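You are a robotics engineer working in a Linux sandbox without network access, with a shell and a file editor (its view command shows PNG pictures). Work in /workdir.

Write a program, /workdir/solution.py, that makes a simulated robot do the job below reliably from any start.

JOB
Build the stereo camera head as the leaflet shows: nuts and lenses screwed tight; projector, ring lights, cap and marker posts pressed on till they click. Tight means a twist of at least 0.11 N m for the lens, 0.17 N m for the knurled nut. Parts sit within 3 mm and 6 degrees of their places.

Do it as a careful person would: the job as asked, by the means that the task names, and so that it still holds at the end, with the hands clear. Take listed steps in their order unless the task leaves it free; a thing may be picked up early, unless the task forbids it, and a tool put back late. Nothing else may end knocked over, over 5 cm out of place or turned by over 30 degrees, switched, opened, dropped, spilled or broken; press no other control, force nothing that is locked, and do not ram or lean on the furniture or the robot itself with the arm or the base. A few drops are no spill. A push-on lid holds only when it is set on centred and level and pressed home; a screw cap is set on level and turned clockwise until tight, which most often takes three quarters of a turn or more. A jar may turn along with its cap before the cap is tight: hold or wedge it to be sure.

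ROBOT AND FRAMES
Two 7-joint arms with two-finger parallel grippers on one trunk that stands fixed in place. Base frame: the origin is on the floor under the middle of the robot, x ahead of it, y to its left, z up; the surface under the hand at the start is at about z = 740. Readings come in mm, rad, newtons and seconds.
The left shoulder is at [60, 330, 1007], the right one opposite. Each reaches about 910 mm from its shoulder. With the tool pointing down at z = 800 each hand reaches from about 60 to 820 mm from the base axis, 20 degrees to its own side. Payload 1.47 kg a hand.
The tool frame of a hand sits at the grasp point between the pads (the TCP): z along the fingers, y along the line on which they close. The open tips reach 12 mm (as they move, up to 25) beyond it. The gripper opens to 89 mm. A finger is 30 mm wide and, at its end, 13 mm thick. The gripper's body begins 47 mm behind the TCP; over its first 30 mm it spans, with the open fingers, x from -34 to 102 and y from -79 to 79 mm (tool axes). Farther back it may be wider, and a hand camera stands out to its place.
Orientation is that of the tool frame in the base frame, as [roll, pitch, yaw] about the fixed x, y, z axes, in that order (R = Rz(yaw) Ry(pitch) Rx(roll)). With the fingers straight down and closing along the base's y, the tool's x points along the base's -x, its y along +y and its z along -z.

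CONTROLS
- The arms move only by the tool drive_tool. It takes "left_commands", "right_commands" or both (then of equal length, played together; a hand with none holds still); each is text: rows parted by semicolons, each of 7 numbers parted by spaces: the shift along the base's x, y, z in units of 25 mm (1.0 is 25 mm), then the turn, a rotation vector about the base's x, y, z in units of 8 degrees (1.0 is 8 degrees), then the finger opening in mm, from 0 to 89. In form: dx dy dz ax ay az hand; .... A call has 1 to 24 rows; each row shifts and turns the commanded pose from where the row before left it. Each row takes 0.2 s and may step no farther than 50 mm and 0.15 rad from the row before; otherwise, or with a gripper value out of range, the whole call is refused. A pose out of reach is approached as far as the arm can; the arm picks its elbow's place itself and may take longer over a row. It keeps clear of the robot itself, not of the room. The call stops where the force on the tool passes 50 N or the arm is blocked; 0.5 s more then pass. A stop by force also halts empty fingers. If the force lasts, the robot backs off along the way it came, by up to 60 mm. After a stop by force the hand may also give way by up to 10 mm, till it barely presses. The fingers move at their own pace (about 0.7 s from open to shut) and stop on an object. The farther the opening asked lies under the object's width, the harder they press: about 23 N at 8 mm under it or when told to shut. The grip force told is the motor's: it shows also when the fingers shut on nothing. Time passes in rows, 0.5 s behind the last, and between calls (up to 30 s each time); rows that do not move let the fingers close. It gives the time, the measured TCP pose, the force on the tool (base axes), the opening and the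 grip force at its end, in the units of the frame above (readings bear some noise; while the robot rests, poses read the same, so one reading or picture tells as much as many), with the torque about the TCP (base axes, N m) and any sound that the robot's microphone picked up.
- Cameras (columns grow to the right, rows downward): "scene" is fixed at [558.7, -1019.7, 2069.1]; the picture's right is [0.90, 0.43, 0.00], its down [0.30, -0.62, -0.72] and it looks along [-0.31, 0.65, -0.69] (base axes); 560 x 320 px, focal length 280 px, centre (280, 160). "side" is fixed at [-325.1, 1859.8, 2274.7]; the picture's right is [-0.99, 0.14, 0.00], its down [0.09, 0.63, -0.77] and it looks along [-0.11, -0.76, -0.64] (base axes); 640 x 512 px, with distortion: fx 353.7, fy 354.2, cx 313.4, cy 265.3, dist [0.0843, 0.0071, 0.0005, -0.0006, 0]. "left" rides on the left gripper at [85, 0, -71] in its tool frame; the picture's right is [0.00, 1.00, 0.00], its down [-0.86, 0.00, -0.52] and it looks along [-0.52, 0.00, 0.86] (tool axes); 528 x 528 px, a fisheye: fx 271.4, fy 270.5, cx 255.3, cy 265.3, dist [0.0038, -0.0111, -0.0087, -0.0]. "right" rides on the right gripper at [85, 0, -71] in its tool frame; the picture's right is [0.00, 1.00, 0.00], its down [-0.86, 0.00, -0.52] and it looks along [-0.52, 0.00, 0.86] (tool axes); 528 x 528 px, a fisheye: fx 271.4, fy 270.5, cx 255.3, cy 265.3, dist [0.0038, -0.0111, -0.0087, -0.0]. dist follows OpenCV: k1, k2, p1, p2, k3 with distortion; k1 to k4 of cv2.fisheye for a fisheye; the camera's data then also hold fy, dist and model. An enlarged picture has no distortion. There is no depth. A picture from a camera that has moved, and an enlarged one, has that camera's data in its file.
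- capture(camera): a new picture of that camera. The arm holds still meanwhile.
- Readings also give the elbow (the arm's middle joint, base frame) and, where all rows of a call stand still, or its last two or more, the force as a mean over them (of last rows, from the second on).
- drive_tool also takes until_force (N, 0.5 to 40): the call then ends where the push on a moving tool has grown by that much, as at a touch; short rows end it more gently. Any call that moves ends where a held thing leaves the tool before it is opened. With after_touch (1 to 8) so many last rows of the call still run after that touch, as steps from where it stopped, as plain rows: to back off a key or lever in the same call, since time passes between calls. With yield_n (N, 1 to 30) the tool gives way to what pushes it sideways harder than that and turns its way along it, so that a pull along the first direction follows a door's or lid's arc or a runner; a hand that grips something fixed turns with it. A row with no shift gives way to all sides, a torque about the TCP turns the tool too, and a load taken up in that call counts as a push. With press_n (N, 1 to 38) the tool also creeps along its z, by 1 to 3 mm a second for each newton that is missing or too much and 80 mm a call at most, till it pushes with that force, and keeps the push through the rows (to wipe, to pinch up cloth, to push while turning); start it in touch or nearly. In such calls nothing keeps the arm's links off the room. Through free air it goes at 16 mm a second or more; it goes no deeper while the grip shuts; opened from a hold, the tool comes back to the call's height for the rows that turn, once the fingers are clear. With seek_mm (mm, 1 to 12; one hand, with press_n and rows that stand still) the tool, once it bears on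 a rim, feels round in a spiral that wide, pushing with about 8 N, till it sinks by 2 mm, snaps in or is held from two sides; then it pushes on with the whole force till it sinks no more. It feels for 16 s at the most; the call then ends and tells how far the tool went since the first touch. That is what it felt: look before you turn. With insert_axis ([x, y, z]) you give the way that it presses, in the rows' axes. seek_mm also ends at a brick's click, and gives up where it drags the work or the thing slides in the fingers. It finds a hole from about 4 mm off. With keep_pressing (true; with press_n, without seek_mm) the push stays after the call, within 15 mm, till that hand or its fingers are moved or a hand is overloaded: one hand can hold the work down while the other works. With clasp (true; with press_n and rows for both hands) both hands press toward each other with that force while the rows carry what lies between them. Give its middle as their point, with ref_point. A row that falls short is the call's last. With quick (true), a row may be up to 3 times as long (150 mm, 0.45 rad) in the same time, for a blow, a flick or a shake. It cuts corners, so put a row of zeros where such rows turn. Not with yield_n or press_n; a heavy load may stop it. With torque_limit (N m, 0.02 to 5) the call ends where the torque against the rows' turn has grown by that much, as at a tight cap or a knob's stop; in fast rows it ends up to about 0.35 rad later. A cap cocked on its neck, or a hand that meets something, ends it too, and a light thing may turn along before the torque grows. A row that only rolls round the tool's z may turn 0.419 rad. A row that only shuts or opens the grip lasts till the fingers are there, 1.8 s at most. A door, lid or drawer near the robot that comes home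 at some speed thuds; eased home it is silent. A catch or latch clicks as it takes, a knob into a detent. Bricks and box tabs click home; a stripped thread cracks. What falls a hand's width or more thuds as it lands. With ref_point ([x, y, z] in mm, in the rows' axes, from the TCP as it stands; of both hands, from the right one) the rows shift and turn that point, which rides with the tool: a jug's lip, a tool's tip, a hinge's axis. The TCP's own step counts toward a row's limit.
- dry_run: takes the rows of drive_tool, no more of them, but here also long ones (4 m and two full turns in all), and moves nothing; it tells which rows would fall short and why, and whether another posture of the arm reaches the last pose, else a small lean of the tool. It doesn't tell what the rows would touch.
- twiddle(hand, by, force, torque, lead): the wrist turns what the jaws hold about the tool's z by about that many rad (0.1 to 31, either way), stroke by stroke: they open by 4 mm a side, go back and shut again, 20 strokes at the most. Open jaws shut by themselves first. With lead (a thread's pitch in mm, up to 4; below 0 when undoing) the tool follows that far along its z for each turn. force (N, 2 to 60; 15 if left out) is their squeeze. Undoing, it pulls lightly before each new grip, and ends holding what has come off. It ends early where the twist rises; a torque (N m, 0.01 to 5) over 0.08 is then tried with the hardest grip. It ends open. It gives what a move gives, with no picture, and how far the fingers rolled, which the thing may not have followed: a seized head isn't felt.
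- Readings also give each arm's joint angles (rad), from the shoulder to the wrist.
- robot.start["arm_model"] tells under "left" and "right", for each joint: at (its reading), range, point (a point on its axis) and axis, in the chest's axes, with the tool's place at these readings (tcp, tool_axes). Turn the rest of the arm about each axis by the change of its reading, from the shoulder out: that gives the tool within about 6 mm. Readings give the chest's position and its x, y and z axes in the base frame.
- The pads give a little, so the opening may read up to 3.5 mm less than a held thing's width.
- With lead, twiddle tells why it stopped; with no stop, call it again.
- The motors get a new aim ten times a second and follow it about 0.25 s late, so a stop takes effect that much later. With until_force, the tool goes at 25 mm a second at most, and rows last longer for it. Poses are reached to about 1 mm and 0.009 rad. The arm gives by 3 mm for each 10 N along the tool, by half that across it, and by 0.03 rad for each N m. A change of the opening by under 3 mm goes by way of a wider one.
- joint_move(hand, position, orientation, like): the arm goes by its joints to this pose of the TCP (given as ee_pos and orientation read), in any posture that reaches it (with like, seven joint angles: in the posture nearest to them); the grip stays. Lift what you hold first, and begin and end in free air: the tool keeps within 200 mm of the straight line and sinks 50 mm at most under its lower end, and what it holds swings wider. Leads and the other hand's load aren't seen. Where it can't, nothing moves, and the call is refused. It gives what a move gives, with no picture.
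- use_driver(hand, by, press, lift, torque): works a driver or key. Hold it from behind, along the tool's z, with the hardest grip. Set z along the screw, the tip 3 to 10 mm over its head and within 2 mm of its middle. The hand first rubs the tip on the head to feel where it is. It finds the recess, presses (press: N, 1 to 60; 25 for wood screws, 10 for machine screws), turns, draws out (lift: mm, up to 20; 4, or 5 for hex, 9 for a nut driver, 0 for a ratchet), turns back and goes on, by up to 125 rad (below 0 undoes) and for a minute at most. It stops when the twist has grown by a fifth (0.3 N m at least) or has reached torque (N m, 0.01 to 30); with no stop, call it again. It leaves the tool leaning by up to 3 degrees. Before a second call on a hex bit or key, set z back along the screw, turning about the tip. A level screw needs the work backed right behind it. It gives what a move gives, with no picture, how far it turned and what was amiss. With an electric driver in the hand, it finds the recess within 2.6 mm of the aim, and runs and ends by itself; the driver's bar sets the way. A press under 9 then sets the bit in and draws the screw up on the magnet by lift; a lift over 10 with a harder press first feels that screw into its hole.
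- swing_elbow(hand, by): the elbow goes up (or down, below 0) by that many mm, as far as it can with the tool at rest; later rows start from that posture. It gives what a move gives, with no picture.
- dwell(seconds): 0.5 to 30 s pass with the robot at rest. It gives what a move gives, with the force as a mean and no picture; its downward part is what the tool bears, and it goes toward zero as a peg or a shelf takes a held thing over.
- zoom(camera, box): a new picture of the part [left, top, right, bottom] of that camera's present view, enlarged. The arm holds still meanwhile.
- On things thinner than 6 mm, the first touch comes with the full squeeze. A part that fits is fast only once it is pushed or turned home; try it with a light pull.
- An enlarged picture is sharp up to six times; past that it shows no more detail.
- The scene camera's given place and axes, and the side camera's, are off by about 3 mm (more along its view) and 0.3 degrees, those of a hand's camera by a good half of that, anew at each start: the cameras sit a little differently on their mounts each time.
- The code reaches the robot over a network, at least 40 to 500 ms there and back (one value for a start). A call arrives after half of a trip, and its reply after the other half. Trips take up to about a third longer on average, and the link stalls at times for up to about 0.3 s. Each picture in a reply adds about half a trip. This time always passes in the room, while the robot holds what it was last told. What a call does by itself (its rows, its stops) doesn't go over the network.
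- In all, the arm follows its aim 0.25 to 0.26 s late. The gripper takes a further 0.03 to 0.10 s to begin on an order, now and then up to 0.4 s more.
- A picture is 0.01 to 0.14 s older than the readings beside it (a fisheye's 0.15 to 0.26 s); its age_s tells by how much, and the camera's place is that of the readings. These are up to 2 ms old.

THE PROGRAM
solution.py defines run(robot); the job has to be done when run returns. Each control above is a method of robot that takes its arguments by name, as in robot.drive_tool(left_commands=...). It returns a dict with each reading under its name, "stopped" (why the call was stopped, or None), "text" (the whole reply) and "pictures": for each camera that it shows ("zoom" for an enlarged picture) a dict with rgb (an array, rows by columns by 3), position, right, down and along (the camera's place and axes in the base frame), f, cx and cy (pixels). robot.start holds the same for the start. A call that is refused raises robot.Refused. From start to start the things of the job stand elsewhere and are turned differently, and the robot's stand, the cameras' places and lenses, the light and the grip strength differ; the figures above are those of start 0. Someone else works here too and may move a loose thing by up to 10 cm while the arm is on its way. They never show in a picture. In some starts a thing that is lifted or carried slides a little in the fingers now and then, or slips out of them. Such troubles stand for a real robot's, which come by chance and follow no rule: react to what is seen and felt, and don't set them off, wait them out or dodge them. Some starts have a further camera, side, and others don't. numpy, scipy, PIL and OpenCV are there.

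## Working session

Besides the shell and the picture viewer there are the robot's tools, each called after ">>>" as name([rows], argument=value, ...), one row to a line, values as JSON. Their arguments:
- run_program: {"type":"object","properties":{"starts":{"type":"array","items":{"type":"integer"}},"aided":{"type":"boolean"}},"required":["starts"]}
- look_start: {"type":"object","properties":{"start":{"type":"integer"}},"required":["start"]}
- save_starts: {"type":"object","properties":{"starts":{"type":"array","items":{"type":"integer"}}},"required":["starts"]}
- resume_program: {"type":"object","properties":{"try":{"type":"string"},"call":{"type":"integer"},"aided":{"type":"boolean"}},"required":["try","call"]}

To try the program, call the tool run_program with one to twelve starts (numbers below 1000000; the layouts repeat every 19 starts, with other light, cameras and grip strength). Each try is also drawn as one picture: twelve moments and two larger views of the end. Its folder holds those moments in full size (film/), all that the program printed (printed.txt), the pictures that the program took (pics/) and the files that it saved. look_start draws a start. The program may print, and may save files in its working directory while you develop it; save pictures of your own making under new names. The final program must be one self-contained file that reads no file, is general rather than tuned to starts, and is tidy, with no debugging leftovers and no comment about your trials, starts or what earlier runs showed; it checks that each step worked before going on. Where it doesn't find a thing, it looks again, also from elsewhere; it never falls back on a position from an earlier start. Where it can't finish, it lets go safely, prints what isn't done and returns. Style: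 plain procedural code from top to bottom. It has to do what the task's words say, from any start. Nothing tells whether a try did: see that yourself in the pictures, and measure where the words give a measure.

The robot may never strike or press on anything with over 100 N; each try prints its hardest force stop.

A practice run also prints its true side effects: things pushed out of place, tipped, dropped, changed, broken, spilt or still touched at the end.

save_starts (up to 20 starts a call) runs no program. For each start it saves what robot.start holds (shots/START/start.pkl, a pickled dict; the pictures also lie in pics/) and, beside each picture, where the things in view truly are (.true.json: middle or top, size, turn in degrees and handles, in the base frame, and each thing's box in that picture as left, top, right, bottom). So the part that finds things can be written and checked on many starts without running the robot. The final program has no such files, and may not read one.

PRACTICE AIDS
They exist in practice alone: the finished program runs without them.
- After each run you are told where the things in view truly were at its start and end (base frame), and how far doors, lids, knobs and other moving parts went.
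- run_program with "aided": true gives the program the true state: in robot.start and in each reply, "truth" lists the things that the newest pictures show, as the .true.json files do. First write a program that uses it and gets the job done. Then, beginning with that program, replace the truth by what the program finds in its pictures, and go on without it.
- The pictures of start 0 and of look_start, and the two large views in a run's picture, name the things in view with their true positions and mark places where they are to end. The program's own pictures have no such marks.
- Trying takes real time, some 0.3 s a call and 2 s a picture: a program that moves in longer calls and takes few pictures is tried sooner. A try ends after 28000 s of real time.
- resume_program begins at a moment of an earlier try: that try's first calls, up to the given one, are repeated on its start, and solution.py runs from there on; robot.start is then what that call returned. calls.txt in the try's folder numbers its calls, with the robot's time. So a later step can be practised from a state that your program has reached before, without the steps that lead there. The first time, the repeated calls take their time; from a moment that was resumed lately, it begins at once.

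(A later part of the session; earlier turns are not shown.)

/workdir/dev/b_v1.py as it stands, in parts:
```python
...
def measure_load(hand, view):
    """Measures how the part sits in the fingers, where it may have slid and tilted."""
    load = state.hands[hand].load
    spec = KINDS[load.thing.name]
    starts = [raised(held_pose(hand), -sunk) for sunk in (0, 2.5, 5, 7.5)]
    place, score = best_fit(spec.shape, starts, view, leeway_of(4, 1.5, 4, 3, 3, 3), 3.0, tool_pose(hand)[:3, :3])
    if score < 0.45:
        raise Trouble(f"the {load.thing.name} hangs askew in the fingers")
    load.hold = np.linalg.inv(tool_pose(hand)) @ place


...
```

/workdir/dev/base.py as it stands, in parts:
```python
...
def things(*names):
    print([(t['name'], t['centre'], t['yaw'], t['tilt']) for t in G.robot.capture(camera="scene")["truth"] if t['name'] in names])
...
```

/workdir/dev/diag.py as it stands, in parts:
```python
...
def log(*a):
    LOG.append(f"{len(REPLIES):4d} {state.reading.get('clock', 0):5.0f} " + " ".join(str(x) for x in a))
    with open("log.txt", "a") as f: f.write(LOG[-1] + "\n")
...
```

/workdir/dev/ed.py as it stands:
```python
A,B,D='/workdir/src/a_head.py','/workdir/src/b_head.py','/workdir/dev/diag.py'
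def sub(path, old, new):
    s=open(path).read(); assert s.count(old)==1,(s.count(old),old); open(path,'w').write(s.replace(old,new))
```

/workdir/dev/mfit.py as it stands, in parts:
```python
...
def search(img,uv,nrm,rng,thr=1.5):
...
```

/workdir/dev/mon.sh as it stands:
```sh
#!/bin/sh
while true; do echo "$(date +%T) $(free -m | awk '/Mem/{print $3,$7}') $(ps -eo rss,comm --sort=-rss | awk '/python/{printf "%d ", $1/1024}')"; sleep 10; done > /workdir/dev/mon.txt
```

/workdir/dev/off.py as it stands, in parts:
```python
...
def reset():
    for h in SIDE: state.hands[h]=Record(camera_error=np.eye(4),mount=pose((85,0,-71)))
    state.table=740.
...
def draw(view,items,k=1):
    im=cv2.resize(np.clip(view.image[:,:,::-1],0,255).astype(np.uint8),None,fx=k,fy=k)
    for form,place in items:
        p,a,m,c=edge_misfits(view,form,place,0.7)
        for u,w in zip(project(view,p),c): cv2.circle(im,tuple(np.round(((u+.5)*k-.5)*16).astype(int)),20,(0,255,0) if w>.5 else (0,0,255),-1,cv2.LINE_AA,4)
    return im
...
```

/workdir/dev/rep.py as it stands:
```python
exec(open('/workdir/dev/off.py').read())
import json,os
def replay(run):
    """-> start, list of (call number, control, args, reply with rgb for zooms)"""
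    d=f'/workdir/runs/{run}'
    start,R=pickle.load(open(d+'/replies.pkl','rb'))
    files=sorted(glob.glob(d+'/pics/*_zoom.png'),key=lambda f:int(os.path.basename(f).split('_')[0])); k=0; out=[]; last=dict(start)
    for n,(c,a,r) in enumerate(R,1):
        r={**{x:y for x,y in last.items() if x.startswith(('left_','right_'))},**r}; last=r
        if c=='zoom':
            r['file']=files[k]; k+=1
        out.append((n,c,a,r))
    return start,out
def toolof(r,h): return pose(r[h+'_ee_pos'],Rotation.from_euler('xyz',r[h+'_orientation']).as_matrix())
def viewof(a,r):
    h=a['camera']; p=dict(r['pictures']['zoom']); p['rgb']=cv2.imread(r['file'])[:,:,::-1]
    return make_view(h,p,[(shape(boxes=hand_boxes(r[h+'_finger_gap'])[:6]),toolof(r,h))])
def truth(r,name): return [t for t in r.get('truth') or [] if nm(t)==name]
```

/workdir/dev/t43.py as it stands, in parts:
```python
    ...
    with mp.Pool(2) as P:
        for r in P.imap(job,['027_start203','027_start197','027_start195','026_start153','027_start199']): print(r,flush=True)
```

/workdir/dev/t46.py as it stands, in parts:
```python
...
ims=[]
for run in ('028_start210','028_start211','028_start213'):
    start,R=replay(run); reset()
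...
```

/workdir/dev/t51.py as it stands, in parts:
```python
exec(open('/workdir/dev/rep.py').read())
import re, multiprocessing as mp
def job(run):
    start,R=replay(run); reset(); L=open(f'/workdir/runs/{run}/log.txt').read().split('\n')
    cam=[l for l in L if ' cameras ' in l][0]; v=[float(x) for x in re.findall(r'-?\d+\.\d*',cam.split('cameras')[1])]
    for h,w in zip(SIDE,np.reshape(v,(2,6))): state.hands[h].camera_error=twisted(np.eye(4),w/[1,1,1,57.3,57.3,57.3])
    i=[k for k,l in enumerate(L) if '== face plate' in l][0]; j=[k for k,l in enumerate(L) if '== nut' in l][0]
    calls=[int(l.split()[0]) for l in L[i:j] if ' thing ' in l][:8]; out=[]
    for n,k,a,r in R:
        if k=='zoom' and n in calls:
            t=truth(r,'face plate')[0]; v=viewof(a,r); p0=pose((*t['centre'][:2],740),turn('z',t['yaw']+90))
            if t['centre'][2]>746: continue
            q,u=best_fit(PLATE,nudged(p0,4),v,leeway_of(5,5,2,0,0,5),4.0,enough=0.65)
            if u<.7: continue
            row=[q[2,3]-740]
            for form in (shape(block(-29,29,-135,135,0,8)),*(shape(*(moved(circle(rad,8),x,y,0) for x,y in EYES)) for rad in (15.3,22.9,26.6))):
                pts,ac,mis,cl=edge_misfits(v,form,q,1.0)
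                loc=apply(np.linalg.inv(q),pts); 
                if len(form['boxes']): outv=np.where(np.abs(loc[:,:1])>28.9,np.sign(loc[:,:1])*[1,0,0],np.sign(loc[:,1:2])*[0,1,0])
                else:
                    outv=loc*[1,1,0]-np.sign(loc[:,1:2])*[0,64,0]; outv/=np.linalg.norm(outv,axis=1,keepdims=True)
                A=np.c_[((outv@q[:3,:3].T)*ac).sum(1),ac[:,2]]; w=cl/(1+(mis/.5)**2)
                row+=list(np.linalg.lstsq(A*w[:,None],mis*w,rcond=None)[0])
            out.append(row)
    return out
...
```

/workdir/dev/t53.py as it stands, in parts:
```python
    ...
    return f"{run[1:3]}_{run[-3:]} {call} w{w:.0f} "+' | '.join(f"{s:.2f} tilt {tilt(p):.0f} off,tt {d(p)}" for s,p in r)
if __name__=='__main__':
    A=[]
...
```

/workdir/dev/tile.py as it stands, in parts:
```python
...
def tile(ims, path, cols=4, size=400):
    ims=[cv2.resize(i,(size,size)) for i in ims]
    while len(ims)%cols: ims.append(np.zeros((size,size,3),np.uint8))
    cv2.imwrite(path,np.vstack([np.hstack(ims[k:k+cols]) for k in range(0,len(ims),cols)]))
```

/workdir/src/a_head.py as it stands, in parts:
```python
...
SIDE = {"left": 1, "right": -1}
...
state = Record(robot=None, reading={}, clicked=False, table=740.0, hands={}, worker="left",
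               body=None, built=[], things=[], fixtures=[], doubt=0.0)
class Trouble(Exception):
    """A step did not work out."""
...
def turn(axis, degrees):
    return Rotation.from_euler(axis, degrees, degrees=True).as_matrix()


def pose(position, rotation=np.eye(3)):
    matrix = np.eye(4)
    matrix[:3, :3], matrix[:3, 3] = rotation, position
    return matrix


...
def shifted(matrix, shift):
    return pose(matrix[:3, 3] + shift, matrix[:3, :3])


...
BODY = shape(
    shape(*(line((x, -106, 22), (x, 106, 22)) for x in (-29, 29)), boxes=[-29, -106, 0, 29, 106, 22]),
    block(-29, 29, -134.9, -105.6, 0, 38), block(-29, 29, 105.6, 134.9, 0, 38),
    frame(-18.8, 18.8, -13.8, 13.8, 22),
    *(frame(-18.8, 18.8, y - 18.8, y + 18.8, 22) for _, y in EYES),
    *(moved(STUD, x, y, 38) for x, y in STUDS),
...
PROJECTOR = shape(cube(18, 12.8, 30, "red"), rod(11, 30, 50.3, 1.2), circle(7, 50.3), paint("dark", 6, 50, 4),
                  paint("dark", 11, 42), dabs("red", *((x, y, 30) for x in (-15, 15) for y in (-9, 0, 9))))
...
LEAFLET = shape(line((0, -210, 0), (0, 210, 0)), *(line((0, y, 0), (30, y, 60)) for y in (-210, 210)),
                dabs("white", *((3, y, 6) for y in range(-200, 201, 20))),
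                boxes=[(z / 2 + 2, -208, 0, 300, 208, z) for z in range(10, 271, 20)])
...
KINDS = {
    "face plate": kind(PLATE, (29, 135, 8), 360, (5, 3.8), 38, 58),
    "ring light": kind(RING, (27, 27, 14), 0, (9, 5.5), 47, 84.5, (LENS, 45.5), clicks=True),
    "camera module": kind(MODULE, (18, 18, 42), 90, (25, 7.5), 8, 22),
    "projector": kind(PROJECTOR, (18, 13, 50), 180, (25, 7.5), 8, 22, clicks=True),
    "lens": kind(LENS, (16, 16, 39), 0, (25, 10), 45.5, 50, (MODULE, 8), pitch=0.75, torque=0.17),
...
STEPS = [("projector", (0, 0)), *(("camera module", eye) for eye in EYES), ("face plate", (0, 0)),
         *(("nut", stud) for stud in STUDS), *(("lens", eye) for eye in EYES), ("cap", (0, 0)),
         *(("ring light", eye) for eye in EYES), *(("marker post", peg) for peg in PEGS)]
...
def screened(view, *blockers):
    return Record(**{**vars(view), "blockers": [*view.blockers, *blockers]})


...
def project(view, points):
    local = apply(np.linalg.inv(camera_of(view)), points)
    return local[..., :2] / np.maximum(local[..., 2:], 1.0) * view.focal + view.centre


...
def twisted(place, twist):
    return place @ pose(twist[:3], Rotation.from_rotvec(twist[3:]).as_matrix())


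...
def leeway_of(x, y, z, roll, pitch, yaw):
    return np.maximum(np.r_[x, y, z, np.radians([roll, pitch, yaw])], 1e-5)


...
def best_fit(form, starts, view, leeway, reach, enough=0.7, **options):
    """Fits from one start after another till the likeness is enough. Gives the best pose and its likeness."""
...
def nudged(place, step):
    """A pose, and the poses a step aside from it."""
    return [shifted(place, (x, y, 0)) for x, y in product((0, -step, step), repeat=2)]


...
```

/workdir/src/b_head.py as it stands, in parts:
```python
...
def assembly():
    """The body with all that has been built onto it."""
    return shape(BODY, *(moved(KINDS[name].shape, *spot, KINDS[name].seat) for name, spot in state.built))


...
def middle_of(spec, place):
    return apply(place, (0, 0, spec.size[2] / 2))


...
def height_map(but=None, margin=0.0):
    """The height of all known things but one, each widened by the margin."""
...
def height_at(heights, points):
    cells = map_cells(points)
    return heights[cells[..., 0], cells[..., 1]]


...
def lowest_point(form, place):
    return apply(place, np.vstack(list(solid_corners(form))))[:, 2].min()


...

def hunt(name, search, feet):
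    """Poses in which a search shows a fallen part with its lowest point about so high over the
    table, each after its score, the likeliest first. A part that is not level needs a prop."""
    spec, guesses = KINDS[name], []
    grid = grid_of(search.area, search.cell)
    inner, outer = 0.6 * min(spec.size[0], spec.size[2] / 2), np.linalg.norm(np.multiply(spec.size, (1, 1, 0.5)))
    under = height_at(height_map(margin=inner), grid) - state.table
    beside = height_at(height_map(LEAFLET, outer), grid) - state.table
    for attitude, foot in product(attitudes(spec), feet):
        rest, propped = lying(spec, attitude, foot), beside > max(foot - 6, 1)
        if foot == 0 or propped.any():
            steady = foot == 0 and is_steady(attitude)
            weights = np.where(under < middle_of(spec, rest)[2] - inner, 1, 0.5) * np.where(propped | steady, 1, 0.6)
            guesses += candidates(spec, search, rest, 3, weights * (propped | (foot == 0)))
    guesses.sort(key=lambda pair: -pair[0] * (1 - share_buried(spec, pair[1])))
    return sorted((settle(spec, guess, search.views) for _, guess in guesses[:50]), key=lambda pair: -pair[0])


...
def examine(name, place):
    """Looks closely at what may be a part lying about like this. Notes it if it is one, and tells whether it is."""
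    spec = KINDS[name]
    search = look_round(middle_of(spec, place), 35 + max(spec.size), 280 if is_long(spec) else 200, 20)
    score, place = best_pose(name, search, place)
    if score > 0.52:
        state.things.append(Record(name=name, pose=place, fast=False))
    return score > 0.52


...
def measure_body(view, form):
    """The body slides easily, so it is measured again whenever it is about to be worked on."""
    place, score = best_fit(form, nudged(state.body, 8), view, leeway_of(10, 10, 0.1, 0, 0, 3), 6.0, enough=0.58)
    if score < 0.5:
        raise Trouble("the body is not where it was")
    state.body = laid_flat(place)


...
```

View /workdir/v/a.png

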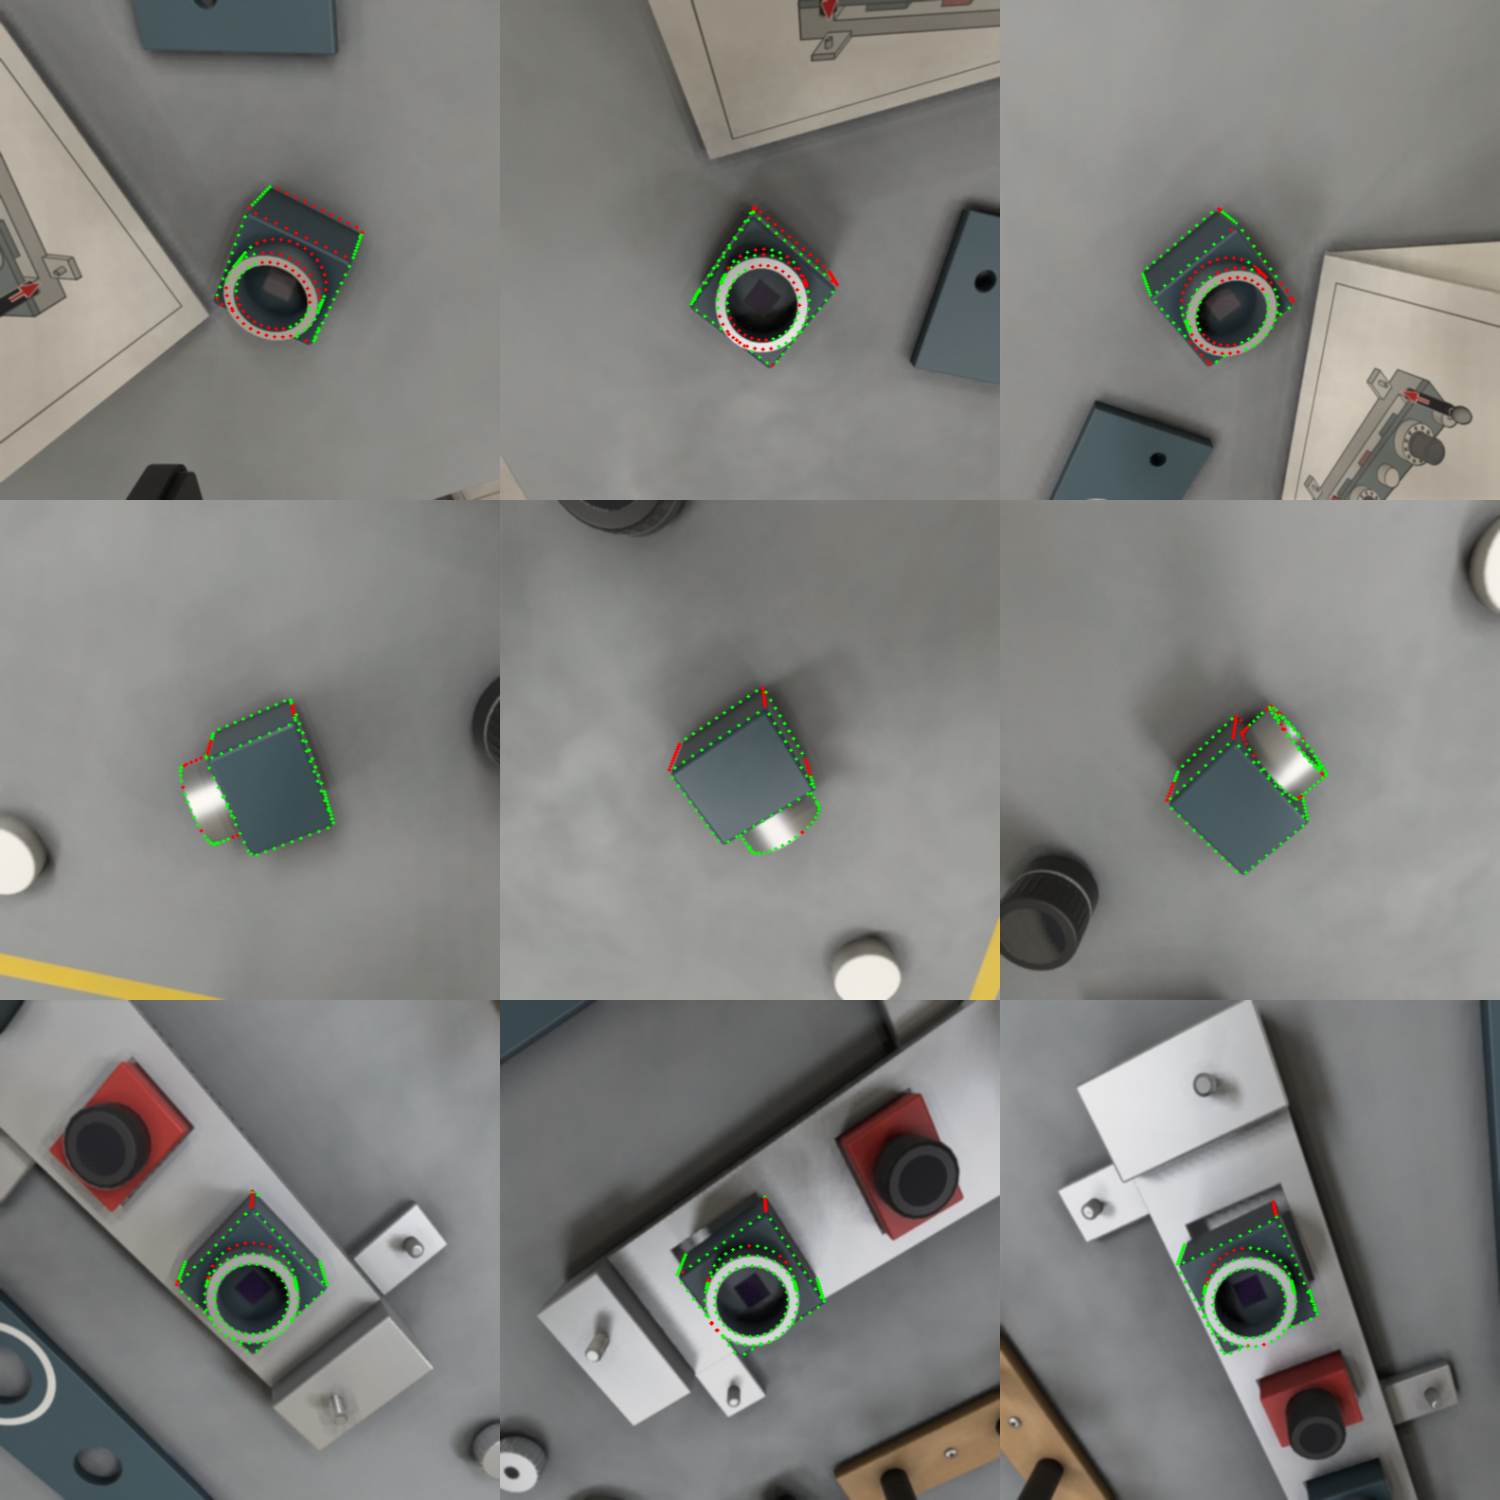

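```bash
cd /workdir; export OMP_NUM_THREADS=1 OPENBLAS_NUM_THREADS=1; cat > /tmp/e1.py <<'E'
exec(open('/workdir/dev/ed.py').read())
sub(B,'''    inner, outer = 0.6 * min(spec.size[0], spec.size[2] / 2), np.linalg.norm(np.multiply(spec.size, (1, 1, 0.5)))
    under = height_at(height_map(margin=inner), grid) - state.table
    beside = height_at(height_map(LEAFLET, outer), grid) - state.table
''','''    inner = 0.6 * min(spec.size[0], spec.size[2] / 2)
    under, beside = (height_at(heights, grid) - state.table for heights in (height_map(margin=inner), props_for(spec)))
''')
sub(B,'''def hunt(name, search, feet):''','''def props_for(spec):
    """For each place of a fallen part's middle, the height of what it could lean on."""
    return height_map(LEAFLET, np.linalg.norm(np.multiply(spec.size, (1, 1, 0.5))))


def hunt(name, search, feet):''')
sub(B,'''    if score > 0.52:
        state.things.append(Record(name=name, pose=place, fast=False))
    return score > 0.52
''','''    found = score > 0.5 and lowest_point(spec.shape, place) < height_at(props_for(spec), middle_of(spec, place)) + 10
    if found:
        state.things.append(Record(name=name, pose=place, fast=False))
    return found
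''')
E
python3 /tmp/e1.py; grep -a "examined cap 0.5" runs/028_start245/log.txt | cut -c1-100; cat > dev/t54.py <<'E'
import glob,re,collections,numpy as np
T=collections.defaultdict(list)
for f in sorted(glob.glob('/workdir/runs/02[78]_*/log.txt')+glob.glob('/workdir/runs/03*/log.txt')):
    step=None
    for l in open(f):
        m=re.search(r'== ([a-z ]+) \(',l)
        if m: step=m.group(1)
        m=re.search(r' (thing|load|body) ([\d.]+) ',l)
        if m and step: T[m.group(1),step].append((float(m.group(2)),f.split('/')[3][1:3]+f.split('/')[3][-3:]+':'+l.split()[0]))
        m=re.search(r'back off (.*) score ([\d.]+)',l)
        if m and 'slipped' not in l and float(m.group(2))>.25: print(f.split('/')[3],l.split()[0],m.group(1),m.group(2))
for k,v in sorted(T.items()):
    v.sort(); print(k,len(v),'median',v[len(v)//2][0],' '.join(f"{a}@{b}" for a,b in v[:4]))
E
python3 dev/t54.py
```

```text
 409  1194   examined cap 0.56 [ 855.7 -157.8  827. ] tilt 92 true-est [-677.7   22.8 -774. ] yaw -2
 446  1374   examined cap 0.54 [898.5 -35.8 832.8] tilt 34 true-est [-720.5  -99.2 -779.8] yaw -23.0
027_start199 46  the projector hangs askew in the fingers 0.42
027_start199 515  the marker post is not where it was put 0.36
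027_start202 99  the face plate is not where it was 0.5
027_start202 377  the ring light is not where it was 0.51
028_start210 386  the lens is not where it was 0.46
028_start210 502  the lens is not where it was 0.39
028_start210 573  the lens is not where it was 0.45
028_start215 468  the marker post hangs askew in the fingers 0.29
028_start245 446  there is no way to get at the cap 0.7
030_start237 163  the face plate is not where it was 0.45
030_start237 183  the face plate is not where it was 0.46
031_start220 302  the lens hangs askew in the fingers 0.46
('body', 'camera module') 136 median 0.78 0.63@31203:77 0.65@30237:157 0.65@31195:79 0.65@31215:77
('body', 'cap') 62 median 0.7 0.51@31203:362 0.53@27203:330 0.58@27190:329 0.58@27197:347
('body', 'face plate') 75 median 0.8 0.52@31204:136 0.55@31220:123 0.61@27203:119 0.63@28245:126
('body', 'lens') 193 median 0.72 0.51@28219:228 0.53@27203:245 0.55@28219:247 0.56@30237:404
('body', 'marker post') 188 median 0.7 0.55@27190:431 0.55@28219:395 0.56@28219:389 0.57@27190:439
('body', 'nut') 203 median 0.72 0.55@28245:179 0.56@28220:212 0.57@28242:194 0.58@27198:229
('body', 'projector') 70 median 0.77 0.63@30237:47 0.65@28219:51 0.67@28219:44 0.72@27207:53
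('body', 'ring light') 124 median 0.75 0.6@31203:384 0.62@28211:361 0.62@28231:347 0.63@28219:334
('load', 'camera module') 68 median 0.79 0.66@27195:116 0.7@27207:87 0.71@28245:86 0.72@27204:87
('load', 'cap') 31 median 0.77 0.66@28215:404 0.72@28211:306 0.74@27205:340 0.74@27207:327
('load', 'face plate') 34 median 0.86 0.64@28245:119 0.66@27197:141 0.73@27202:137 0.74@28211:108
('load', 'lens') 65 median 0.76 0.55@28219:221 0.67@28245:307 0.69@27203:238 0.69@27207:234
('load', 'marker post') 93 median 0.74 0.59@27207:435 0.68@27206:380 0.68@28219:369 0.68@31245:443
('load', 'nut') 67 median 0.77 0.69@27199:211 0.71@31204:209 0.72@27202:209 0.72@28219:174
('load', 'projector') 34 median 0.64 0.55@28231:45 0.56@27204:47 0.57@31195:47 0.58@27199:84
('load', 'ring light') 62 median 0.8 0.69@28211:352 0.72@27190:365 0.72@28219:325 0.73@27198:421
('thing', 'camera module') 142 median 0.82 0.75@27193:57 0.75@27195:106 0.75@28219:54 0.76@27193:59
('thing', 'cap') 64 median 0.81 0.71@28211:298 0.74@28231:311 0.75@31215:334 0.76@27193:316
('thing', 'face plate') 136 median 0.83 0.54@30237:203 0.6@27202:131 0.61@27198:155 0.62@27193:109
('thing', 'lens') 267 median 0.82 0.49@28210:500 0.68@28211:256 0.69@30237:366 0.71@27206:285
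('thing', 'marker post') 194 median 0.76 0.62@27195:460 0.62@31195:474 0.63@28228:405 0.64@28219:379
('thing', 'nut') 280 median 0.77 0.64@31198:252 0.65@27195:216 0.65@31245:221 0.66@28242:178
('thing', 'projector') 78 median 0.78 0.65@28219:36 0.66@31215:37 0.66@31215:39 0.67@28219:34
('thing', 'ring light') 135 median 0.84 0.57@31203:368 0.61@27203:336 0.66@31195:354 0.68@28211:345
```

```bash
cd /workdir; export OMP_NUM_THREADS=1 OPENBLAS_NUM_THREADS=1; cat > dev/t55.py <<'E'
exec(open('/workdir/dev/rep.py').read())
import re, multiprocessing as mp
def job(a):
    run,call=a
    start,R=replay(run); reset(); L=open(f'/workdir/runs/{run}/log.txt').read().split('\n')
    cam=[l for l in L if ' cameras ' in l][0]; v=[float(x) for x in re.findall(r'-?\d+\.\d*',cam.split('cameras')[1])]
    for h,w in zip(SIDE,np.reshape(v,(2,6))): state.hands[h].camera_error=twisted(np.eye(4),w/[1,1,1,57.3,57.3,57.3])
    k=[i for i,l in enumerate(L) if l.split()[:1]==[str(call)] and ' body 0' in l][0]
    state.built=STEPS[:sum(' == ' in l for l in L[:k])-1]
    aiming=' load ' in L[k-1]
    n,c,a,r=[x for x in R if x[1]=='zoom' and x[0]<=call][-2 if aiming else -1]
    t=truth(r,'body')[0]; v=viewof(a,r); p0=pose((*t['centre'][:2],740),turn('z',t['yaw']+90)); form=assembly()
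    name=STEPS[len(state.built)][0]; near=min(truth(r,name),key=lambda u:np.linalg.norm(np.subtract(u['centre'],toolof(r,a['camera'])[:3,3])))
    spec=KINDS[name]; v=screened(v,(spec.shape,pose(np.subtract(near['centre'],(0,0,spec.size[2]/2)),turn('z',near['yaw']+90))))
    p,s=best_fit(form,nudged(p0,8),v,leeway_of(10,10,0.1,0,0,3),6.0,enough=0.58)
    q,u=best_fit(form,nudged(p0,8),v,leeway_of(10,10,1.5,0,0,3),6.0,enough=0.58)
    bad=[best_fit(form,nudged(shifted(p0,d),8),v,leeway_of(10,10,0.1,0,0,3),6.0,enough=0.58)[1] for d in ((0,30,0),(25,0,0),(0,64,0),(0,-64,0))]
    return f"{run} {call} {name} aim={aiming} {s:.2f} {(p-p0)[:3,3].round(1)} > {u:.2f} {(q-p0)[:3,3].round(1)} false {np.round(bad,2)}",draw(v,[(form,p)],1)
if __name__=='__main__':
    A=[('031_start203',362),('027_start203',330),('028_start219',228),('027_start203',245),('028_start219',247),('030_start237',404),('027_start190',431),('028_start219',395),('028_start245',179),('028_start220',212)]; ims=[]
    with mp.Pool(2) as P:
        for r,im in P.imap(job,A): print(r,flush=True); ims.append(im)
    tile(ims[:6],'/workdir/v/a.png',3,528)
E
python3 dev/t55.py
```

```text
031_start203 362 cap aim=False 0.58 [ 0.6 -1.4  0.1] > 0.67 [ 0.7 -0.8  1.3] false [0.15 0.14 0.15 0.18]
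027_start203 330 cap aim=False 0.58 [ 0.3 -1.7  0.1] > 0.65 [ 0.3 -1.2  0.9] false [0.18 0.13 0.16 0.17]
028_start219 228 lens aim=False 0.57 [-1.1 -0.4  0. ] > 0.60 [-1.4  0.1  1. ] false [0.18 0.13 0.2  0.14]
027_start203 245 lens aim=False 0.56 [ 0.5 -1.6  0. ] > 0.64 [ 0.4 -0.8  1.5] false [0.17 0.14 0.21 0.15]
028_start219 247 lens aim=False 0.71 [-2.4 -0.1  0.1] > 0.72 [-2.1 -0.3  0.6] false [0.2  0.16 0.26 0.16]
030_start237 404 lens aim=False 0.61 [1.2 0.  0.3] > 0.75 [1.  0.7 1.5] false [0.17 0.15 0.16 0.19]
027_start190 431 marker post aim=True 0.56 [ 0.8 -1.3  0. ] > 0.58 [ 0.7 -1.4  0.6] false [0.13 0.13 0.18 0.18]
028_start219 395 marker post aim=False 0.55 [-2.6 -0.9  0.1] > 0.59 [-2.2 -0.2  1.8] false [0.18 0.15 0.19 0.14]
028_start245 179 nut aim=False 0.64 [0.4 0.  0.1] > 0.70 [0.9 0.2 1.2] false [0.23 0.15 0.27 0.21]
028_start220 212 nut aim=False 0.66 [-1.1  1.1  0.1] > 0.66 [-0.6  1.1  0.8] false [0.18 0.22 0.2  0.27]
```

```bash
cd /workdir; export OMP_NUM_THREADS=1 OPENBLAS_NUM_THREADS=1; sed -i 's/    if score < 0.5:\n        raise Trouble("the body/X/' src/b_head.py; python3 - <<'E'
exec(open('/workdir/dev/ed.py').read())
sub(B,'''    if score < 0.5:
        raise Trouble("the body is not where it was")''','''    if score < 0.45:
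        raise Trouble("the body is not where it was")''')
E
cat > dev/t56.py <<'E'
exec(open('/workdir/dev/rep.py').read())
import re, multiprocessing as mp
def job(run):
    start,R=replay(run); reset(); L=open(f'/workdir/runs/{run}/log.txt').read().split('\n')
    cam=[l for l in L if ' cameras ' in l][0]; v=[float(x) for x in re.findall(r'-?\d+\.\d*',cam.split('cameras')[1])]
    for h,w in zip(SIDE,np.reshape(v,(2,6))): state.hands[h].camera_error=twisted(np.eye(4),w/[1,1,1,57.3,57.3,57.3])
    j=[k for k,l in enumerate(L) if '== camera' in l][0]; out=[]
    for tag in (' thing 0',' load 0',' inspect 0'):
        call=[int(l.split()[0]) for l in L[:j] if tag in l][-1]
        n,c,a,r=[x for x in R if x[1]=='zoom' and x[0]<=call][-1]
        t=truth(r,'projector')[0]; v=viewof(a,r); p0=pose(np.subtract(t['centre'],(0,0,25)),turn('z',t['yaw']+90))
        if 'insp' in tag:
            b=truth(r,'body')[0]; v=screened(v,(BODY,pose((*b['centre'][:2],740),turn('z',b['yaw']+90))))
        p,s=best_fit(PROJECTOR,nudged(p0,2),v,leeway_of(4,4,4,2,2,3),3.0,enough=0.8)
        im=draw(v,[(PROJECTOR,p)],3); u=(project(v,middle_of(KINDS['projector'],p))*3); w=int(3*v.focal*75/np.linalg.norm(p[:3,3]-v.mount[:3,3]))
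        out.append((s,(p-p0)[2,3],cv2.getRectSubPix(im,(w,w),(float(u[0]),float(u[1])))))
    return out
if __name__=='__main__':
    runs=['028_start231','027_start204','031_start195','028_start219','031_start215','031_start205','028_start211','028_start242']
    with mp.Pool(2) as P: O=P.map(job,runs)
    for r,o in zip(runs,O): print(r,[(round(float(s),2),round(float(z),1)) for s,z,_ in o])
    tile([im for o in O[:2] for _,_,im in o],'/workdir/v/a.png',3,600)
E
python3 dev/t56.py
```

```text
028_start231 [(0.82, 0.6), (0.57, 0.5), (0.56, 0.4)]
027_start204 [(0.81, 1.1), (0.68, 0.8), (0.64, 0.7)]
031_start195 [(0.83, 0.1), (0.6, 0.1), (0.62, 0.2)]
028_start219 [(0.72, 1.0), (0.66, 0.2), (0.57, 0.6)]
031_start215 [(0.73, 0.9), (0.73, 0.3), (0.64, 0.5)]
031_start205 [(0.8, 1.0), (0.67, -0.4), (0.62, 0.4)]
028_start211 [(0.85, 1.0), (0.58, 0.4), (0.58, 0.5)]
028_start242 [(0.78, 0.4), (0.63, 0.2), (0.6, -0.0)]
```

View /workdir/v/a.png

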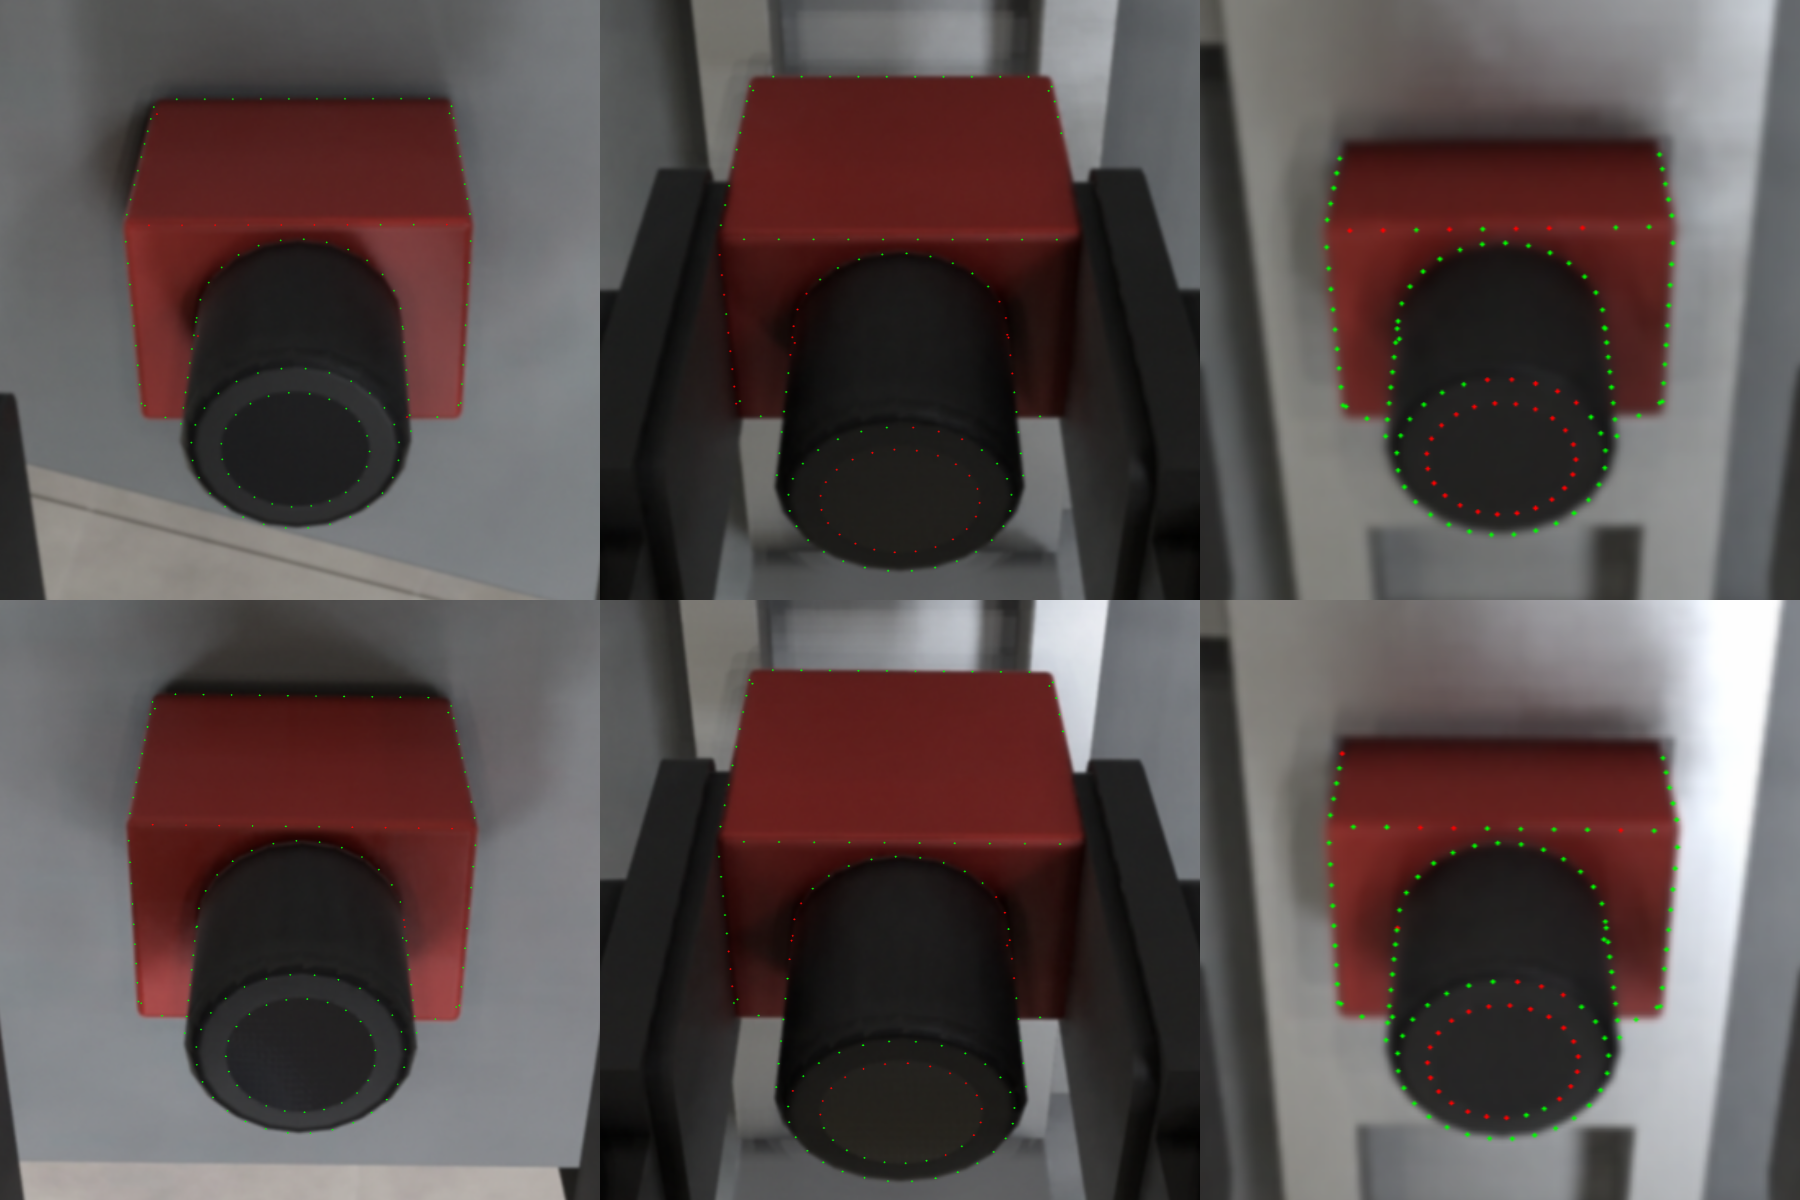

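```bash
cd /workdir; pgrep -af mon.sh; grep -n "circle(7" src/a_head.py; cat build.sh; wc -l src/*.py; ls; cat dev/t56.py
```

```text
18848 sh dev/mon.sh
177:PROJECTOR = shape(cube(18, 12.8, 30, "red"), rod(11, 30, 50.3, 1.2), circle(7, 50.3), paint("dark", 6, 50, 4),
#!/bin/sh
cd /workdir
if [ "$1" = final ]; then cat src/a_head.py src/b_head.py > solution.py; else cat src/a_head.py src/b_head.py dev/diag.py > solution.py; fi
python3 -c "import ast;ast.parse(open('/workdir/solution.py').read())" && wc -l solution.py
  553 src/a_head.py
 1198 src/b_head.py
 1751 total
__pycache__
build.sh
dev
pics
runs
shots
solution.py
src
start0
v
exec(open('/workdir/dev/rep.py').read())
import re, multiprocessing as mp
def job(run):
    start,R=replay(run); reset(); L=open(f'/workdir/runs/{run}/log.txt').read().split('\n')
    cam=[l for l in L if ' cameras ' in l][0]; v=[float(x) for x in re.findall(r'-?\d+\.\d*',cam.split('cameras')[1])]
    for h,w in zip(SIDE,np.reshape(v,(2,6))): state.hands[h].camera_error=twisted(np.eye(4),w/[1,1,1,57.3,57.3,57.3])
    j=[k for k,l in enumerate(L) if '== camera' in l][0]; out=[]
    for tag in (' thing 0',' load 0',' inspect 0'):
        call=[int(l.split()[0]) for l in L[:j] if tag in l][-1]
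        n,c,a,r=[x for x in R if x[1]=='zoom' and x[0]<=call][-1]
        t=truth(r,'projector')[0]; v=viewof(a,r); p0=pose(np.subtract(t['centre'],(0,0,25)),turn('z',t['yaw']+90))
        if 'insp' in tag:
            b=truth(r,'body')[0]; v=screened(v,(BODY,pose((*b['centre'][:2],740),turn('z',b['yaw']+90))))
        p,s=best_fit(PROJECTOR,nudged(p0,2),v,leeway_of(4,4,4,2,2,3),3.0,enough=0.8)
        im=draw(v,[(PROJECTOR,p)],3); u=(project(v,middle_of(KINDS['projector'],p))*3); w=int(3*v.focal*75/np.linalg.norm(p[:3,3]-v.mount[:3,3]))
        out.append((s,(p-p0)[2,3],cv2.getRectSubPix(im,(w,w),(float(u[0]),float(u[1])))))
    return out
if __name__=='__main__':
    runs=['028_start231','027_start204','031_start195','028_start219','031_start215','031_start205','028_start211','028_start242']
    with mp.Pool(2) as P: O=P.map(job,runs)
    for r,o in zip(runs,O): print(r,[(round(float(s),2),round(float(z),1)) for s,z,_ in o])
    tile([im for o in O[:2] for _,_,im in o],'/workdir/v/a.png',3,600)
```

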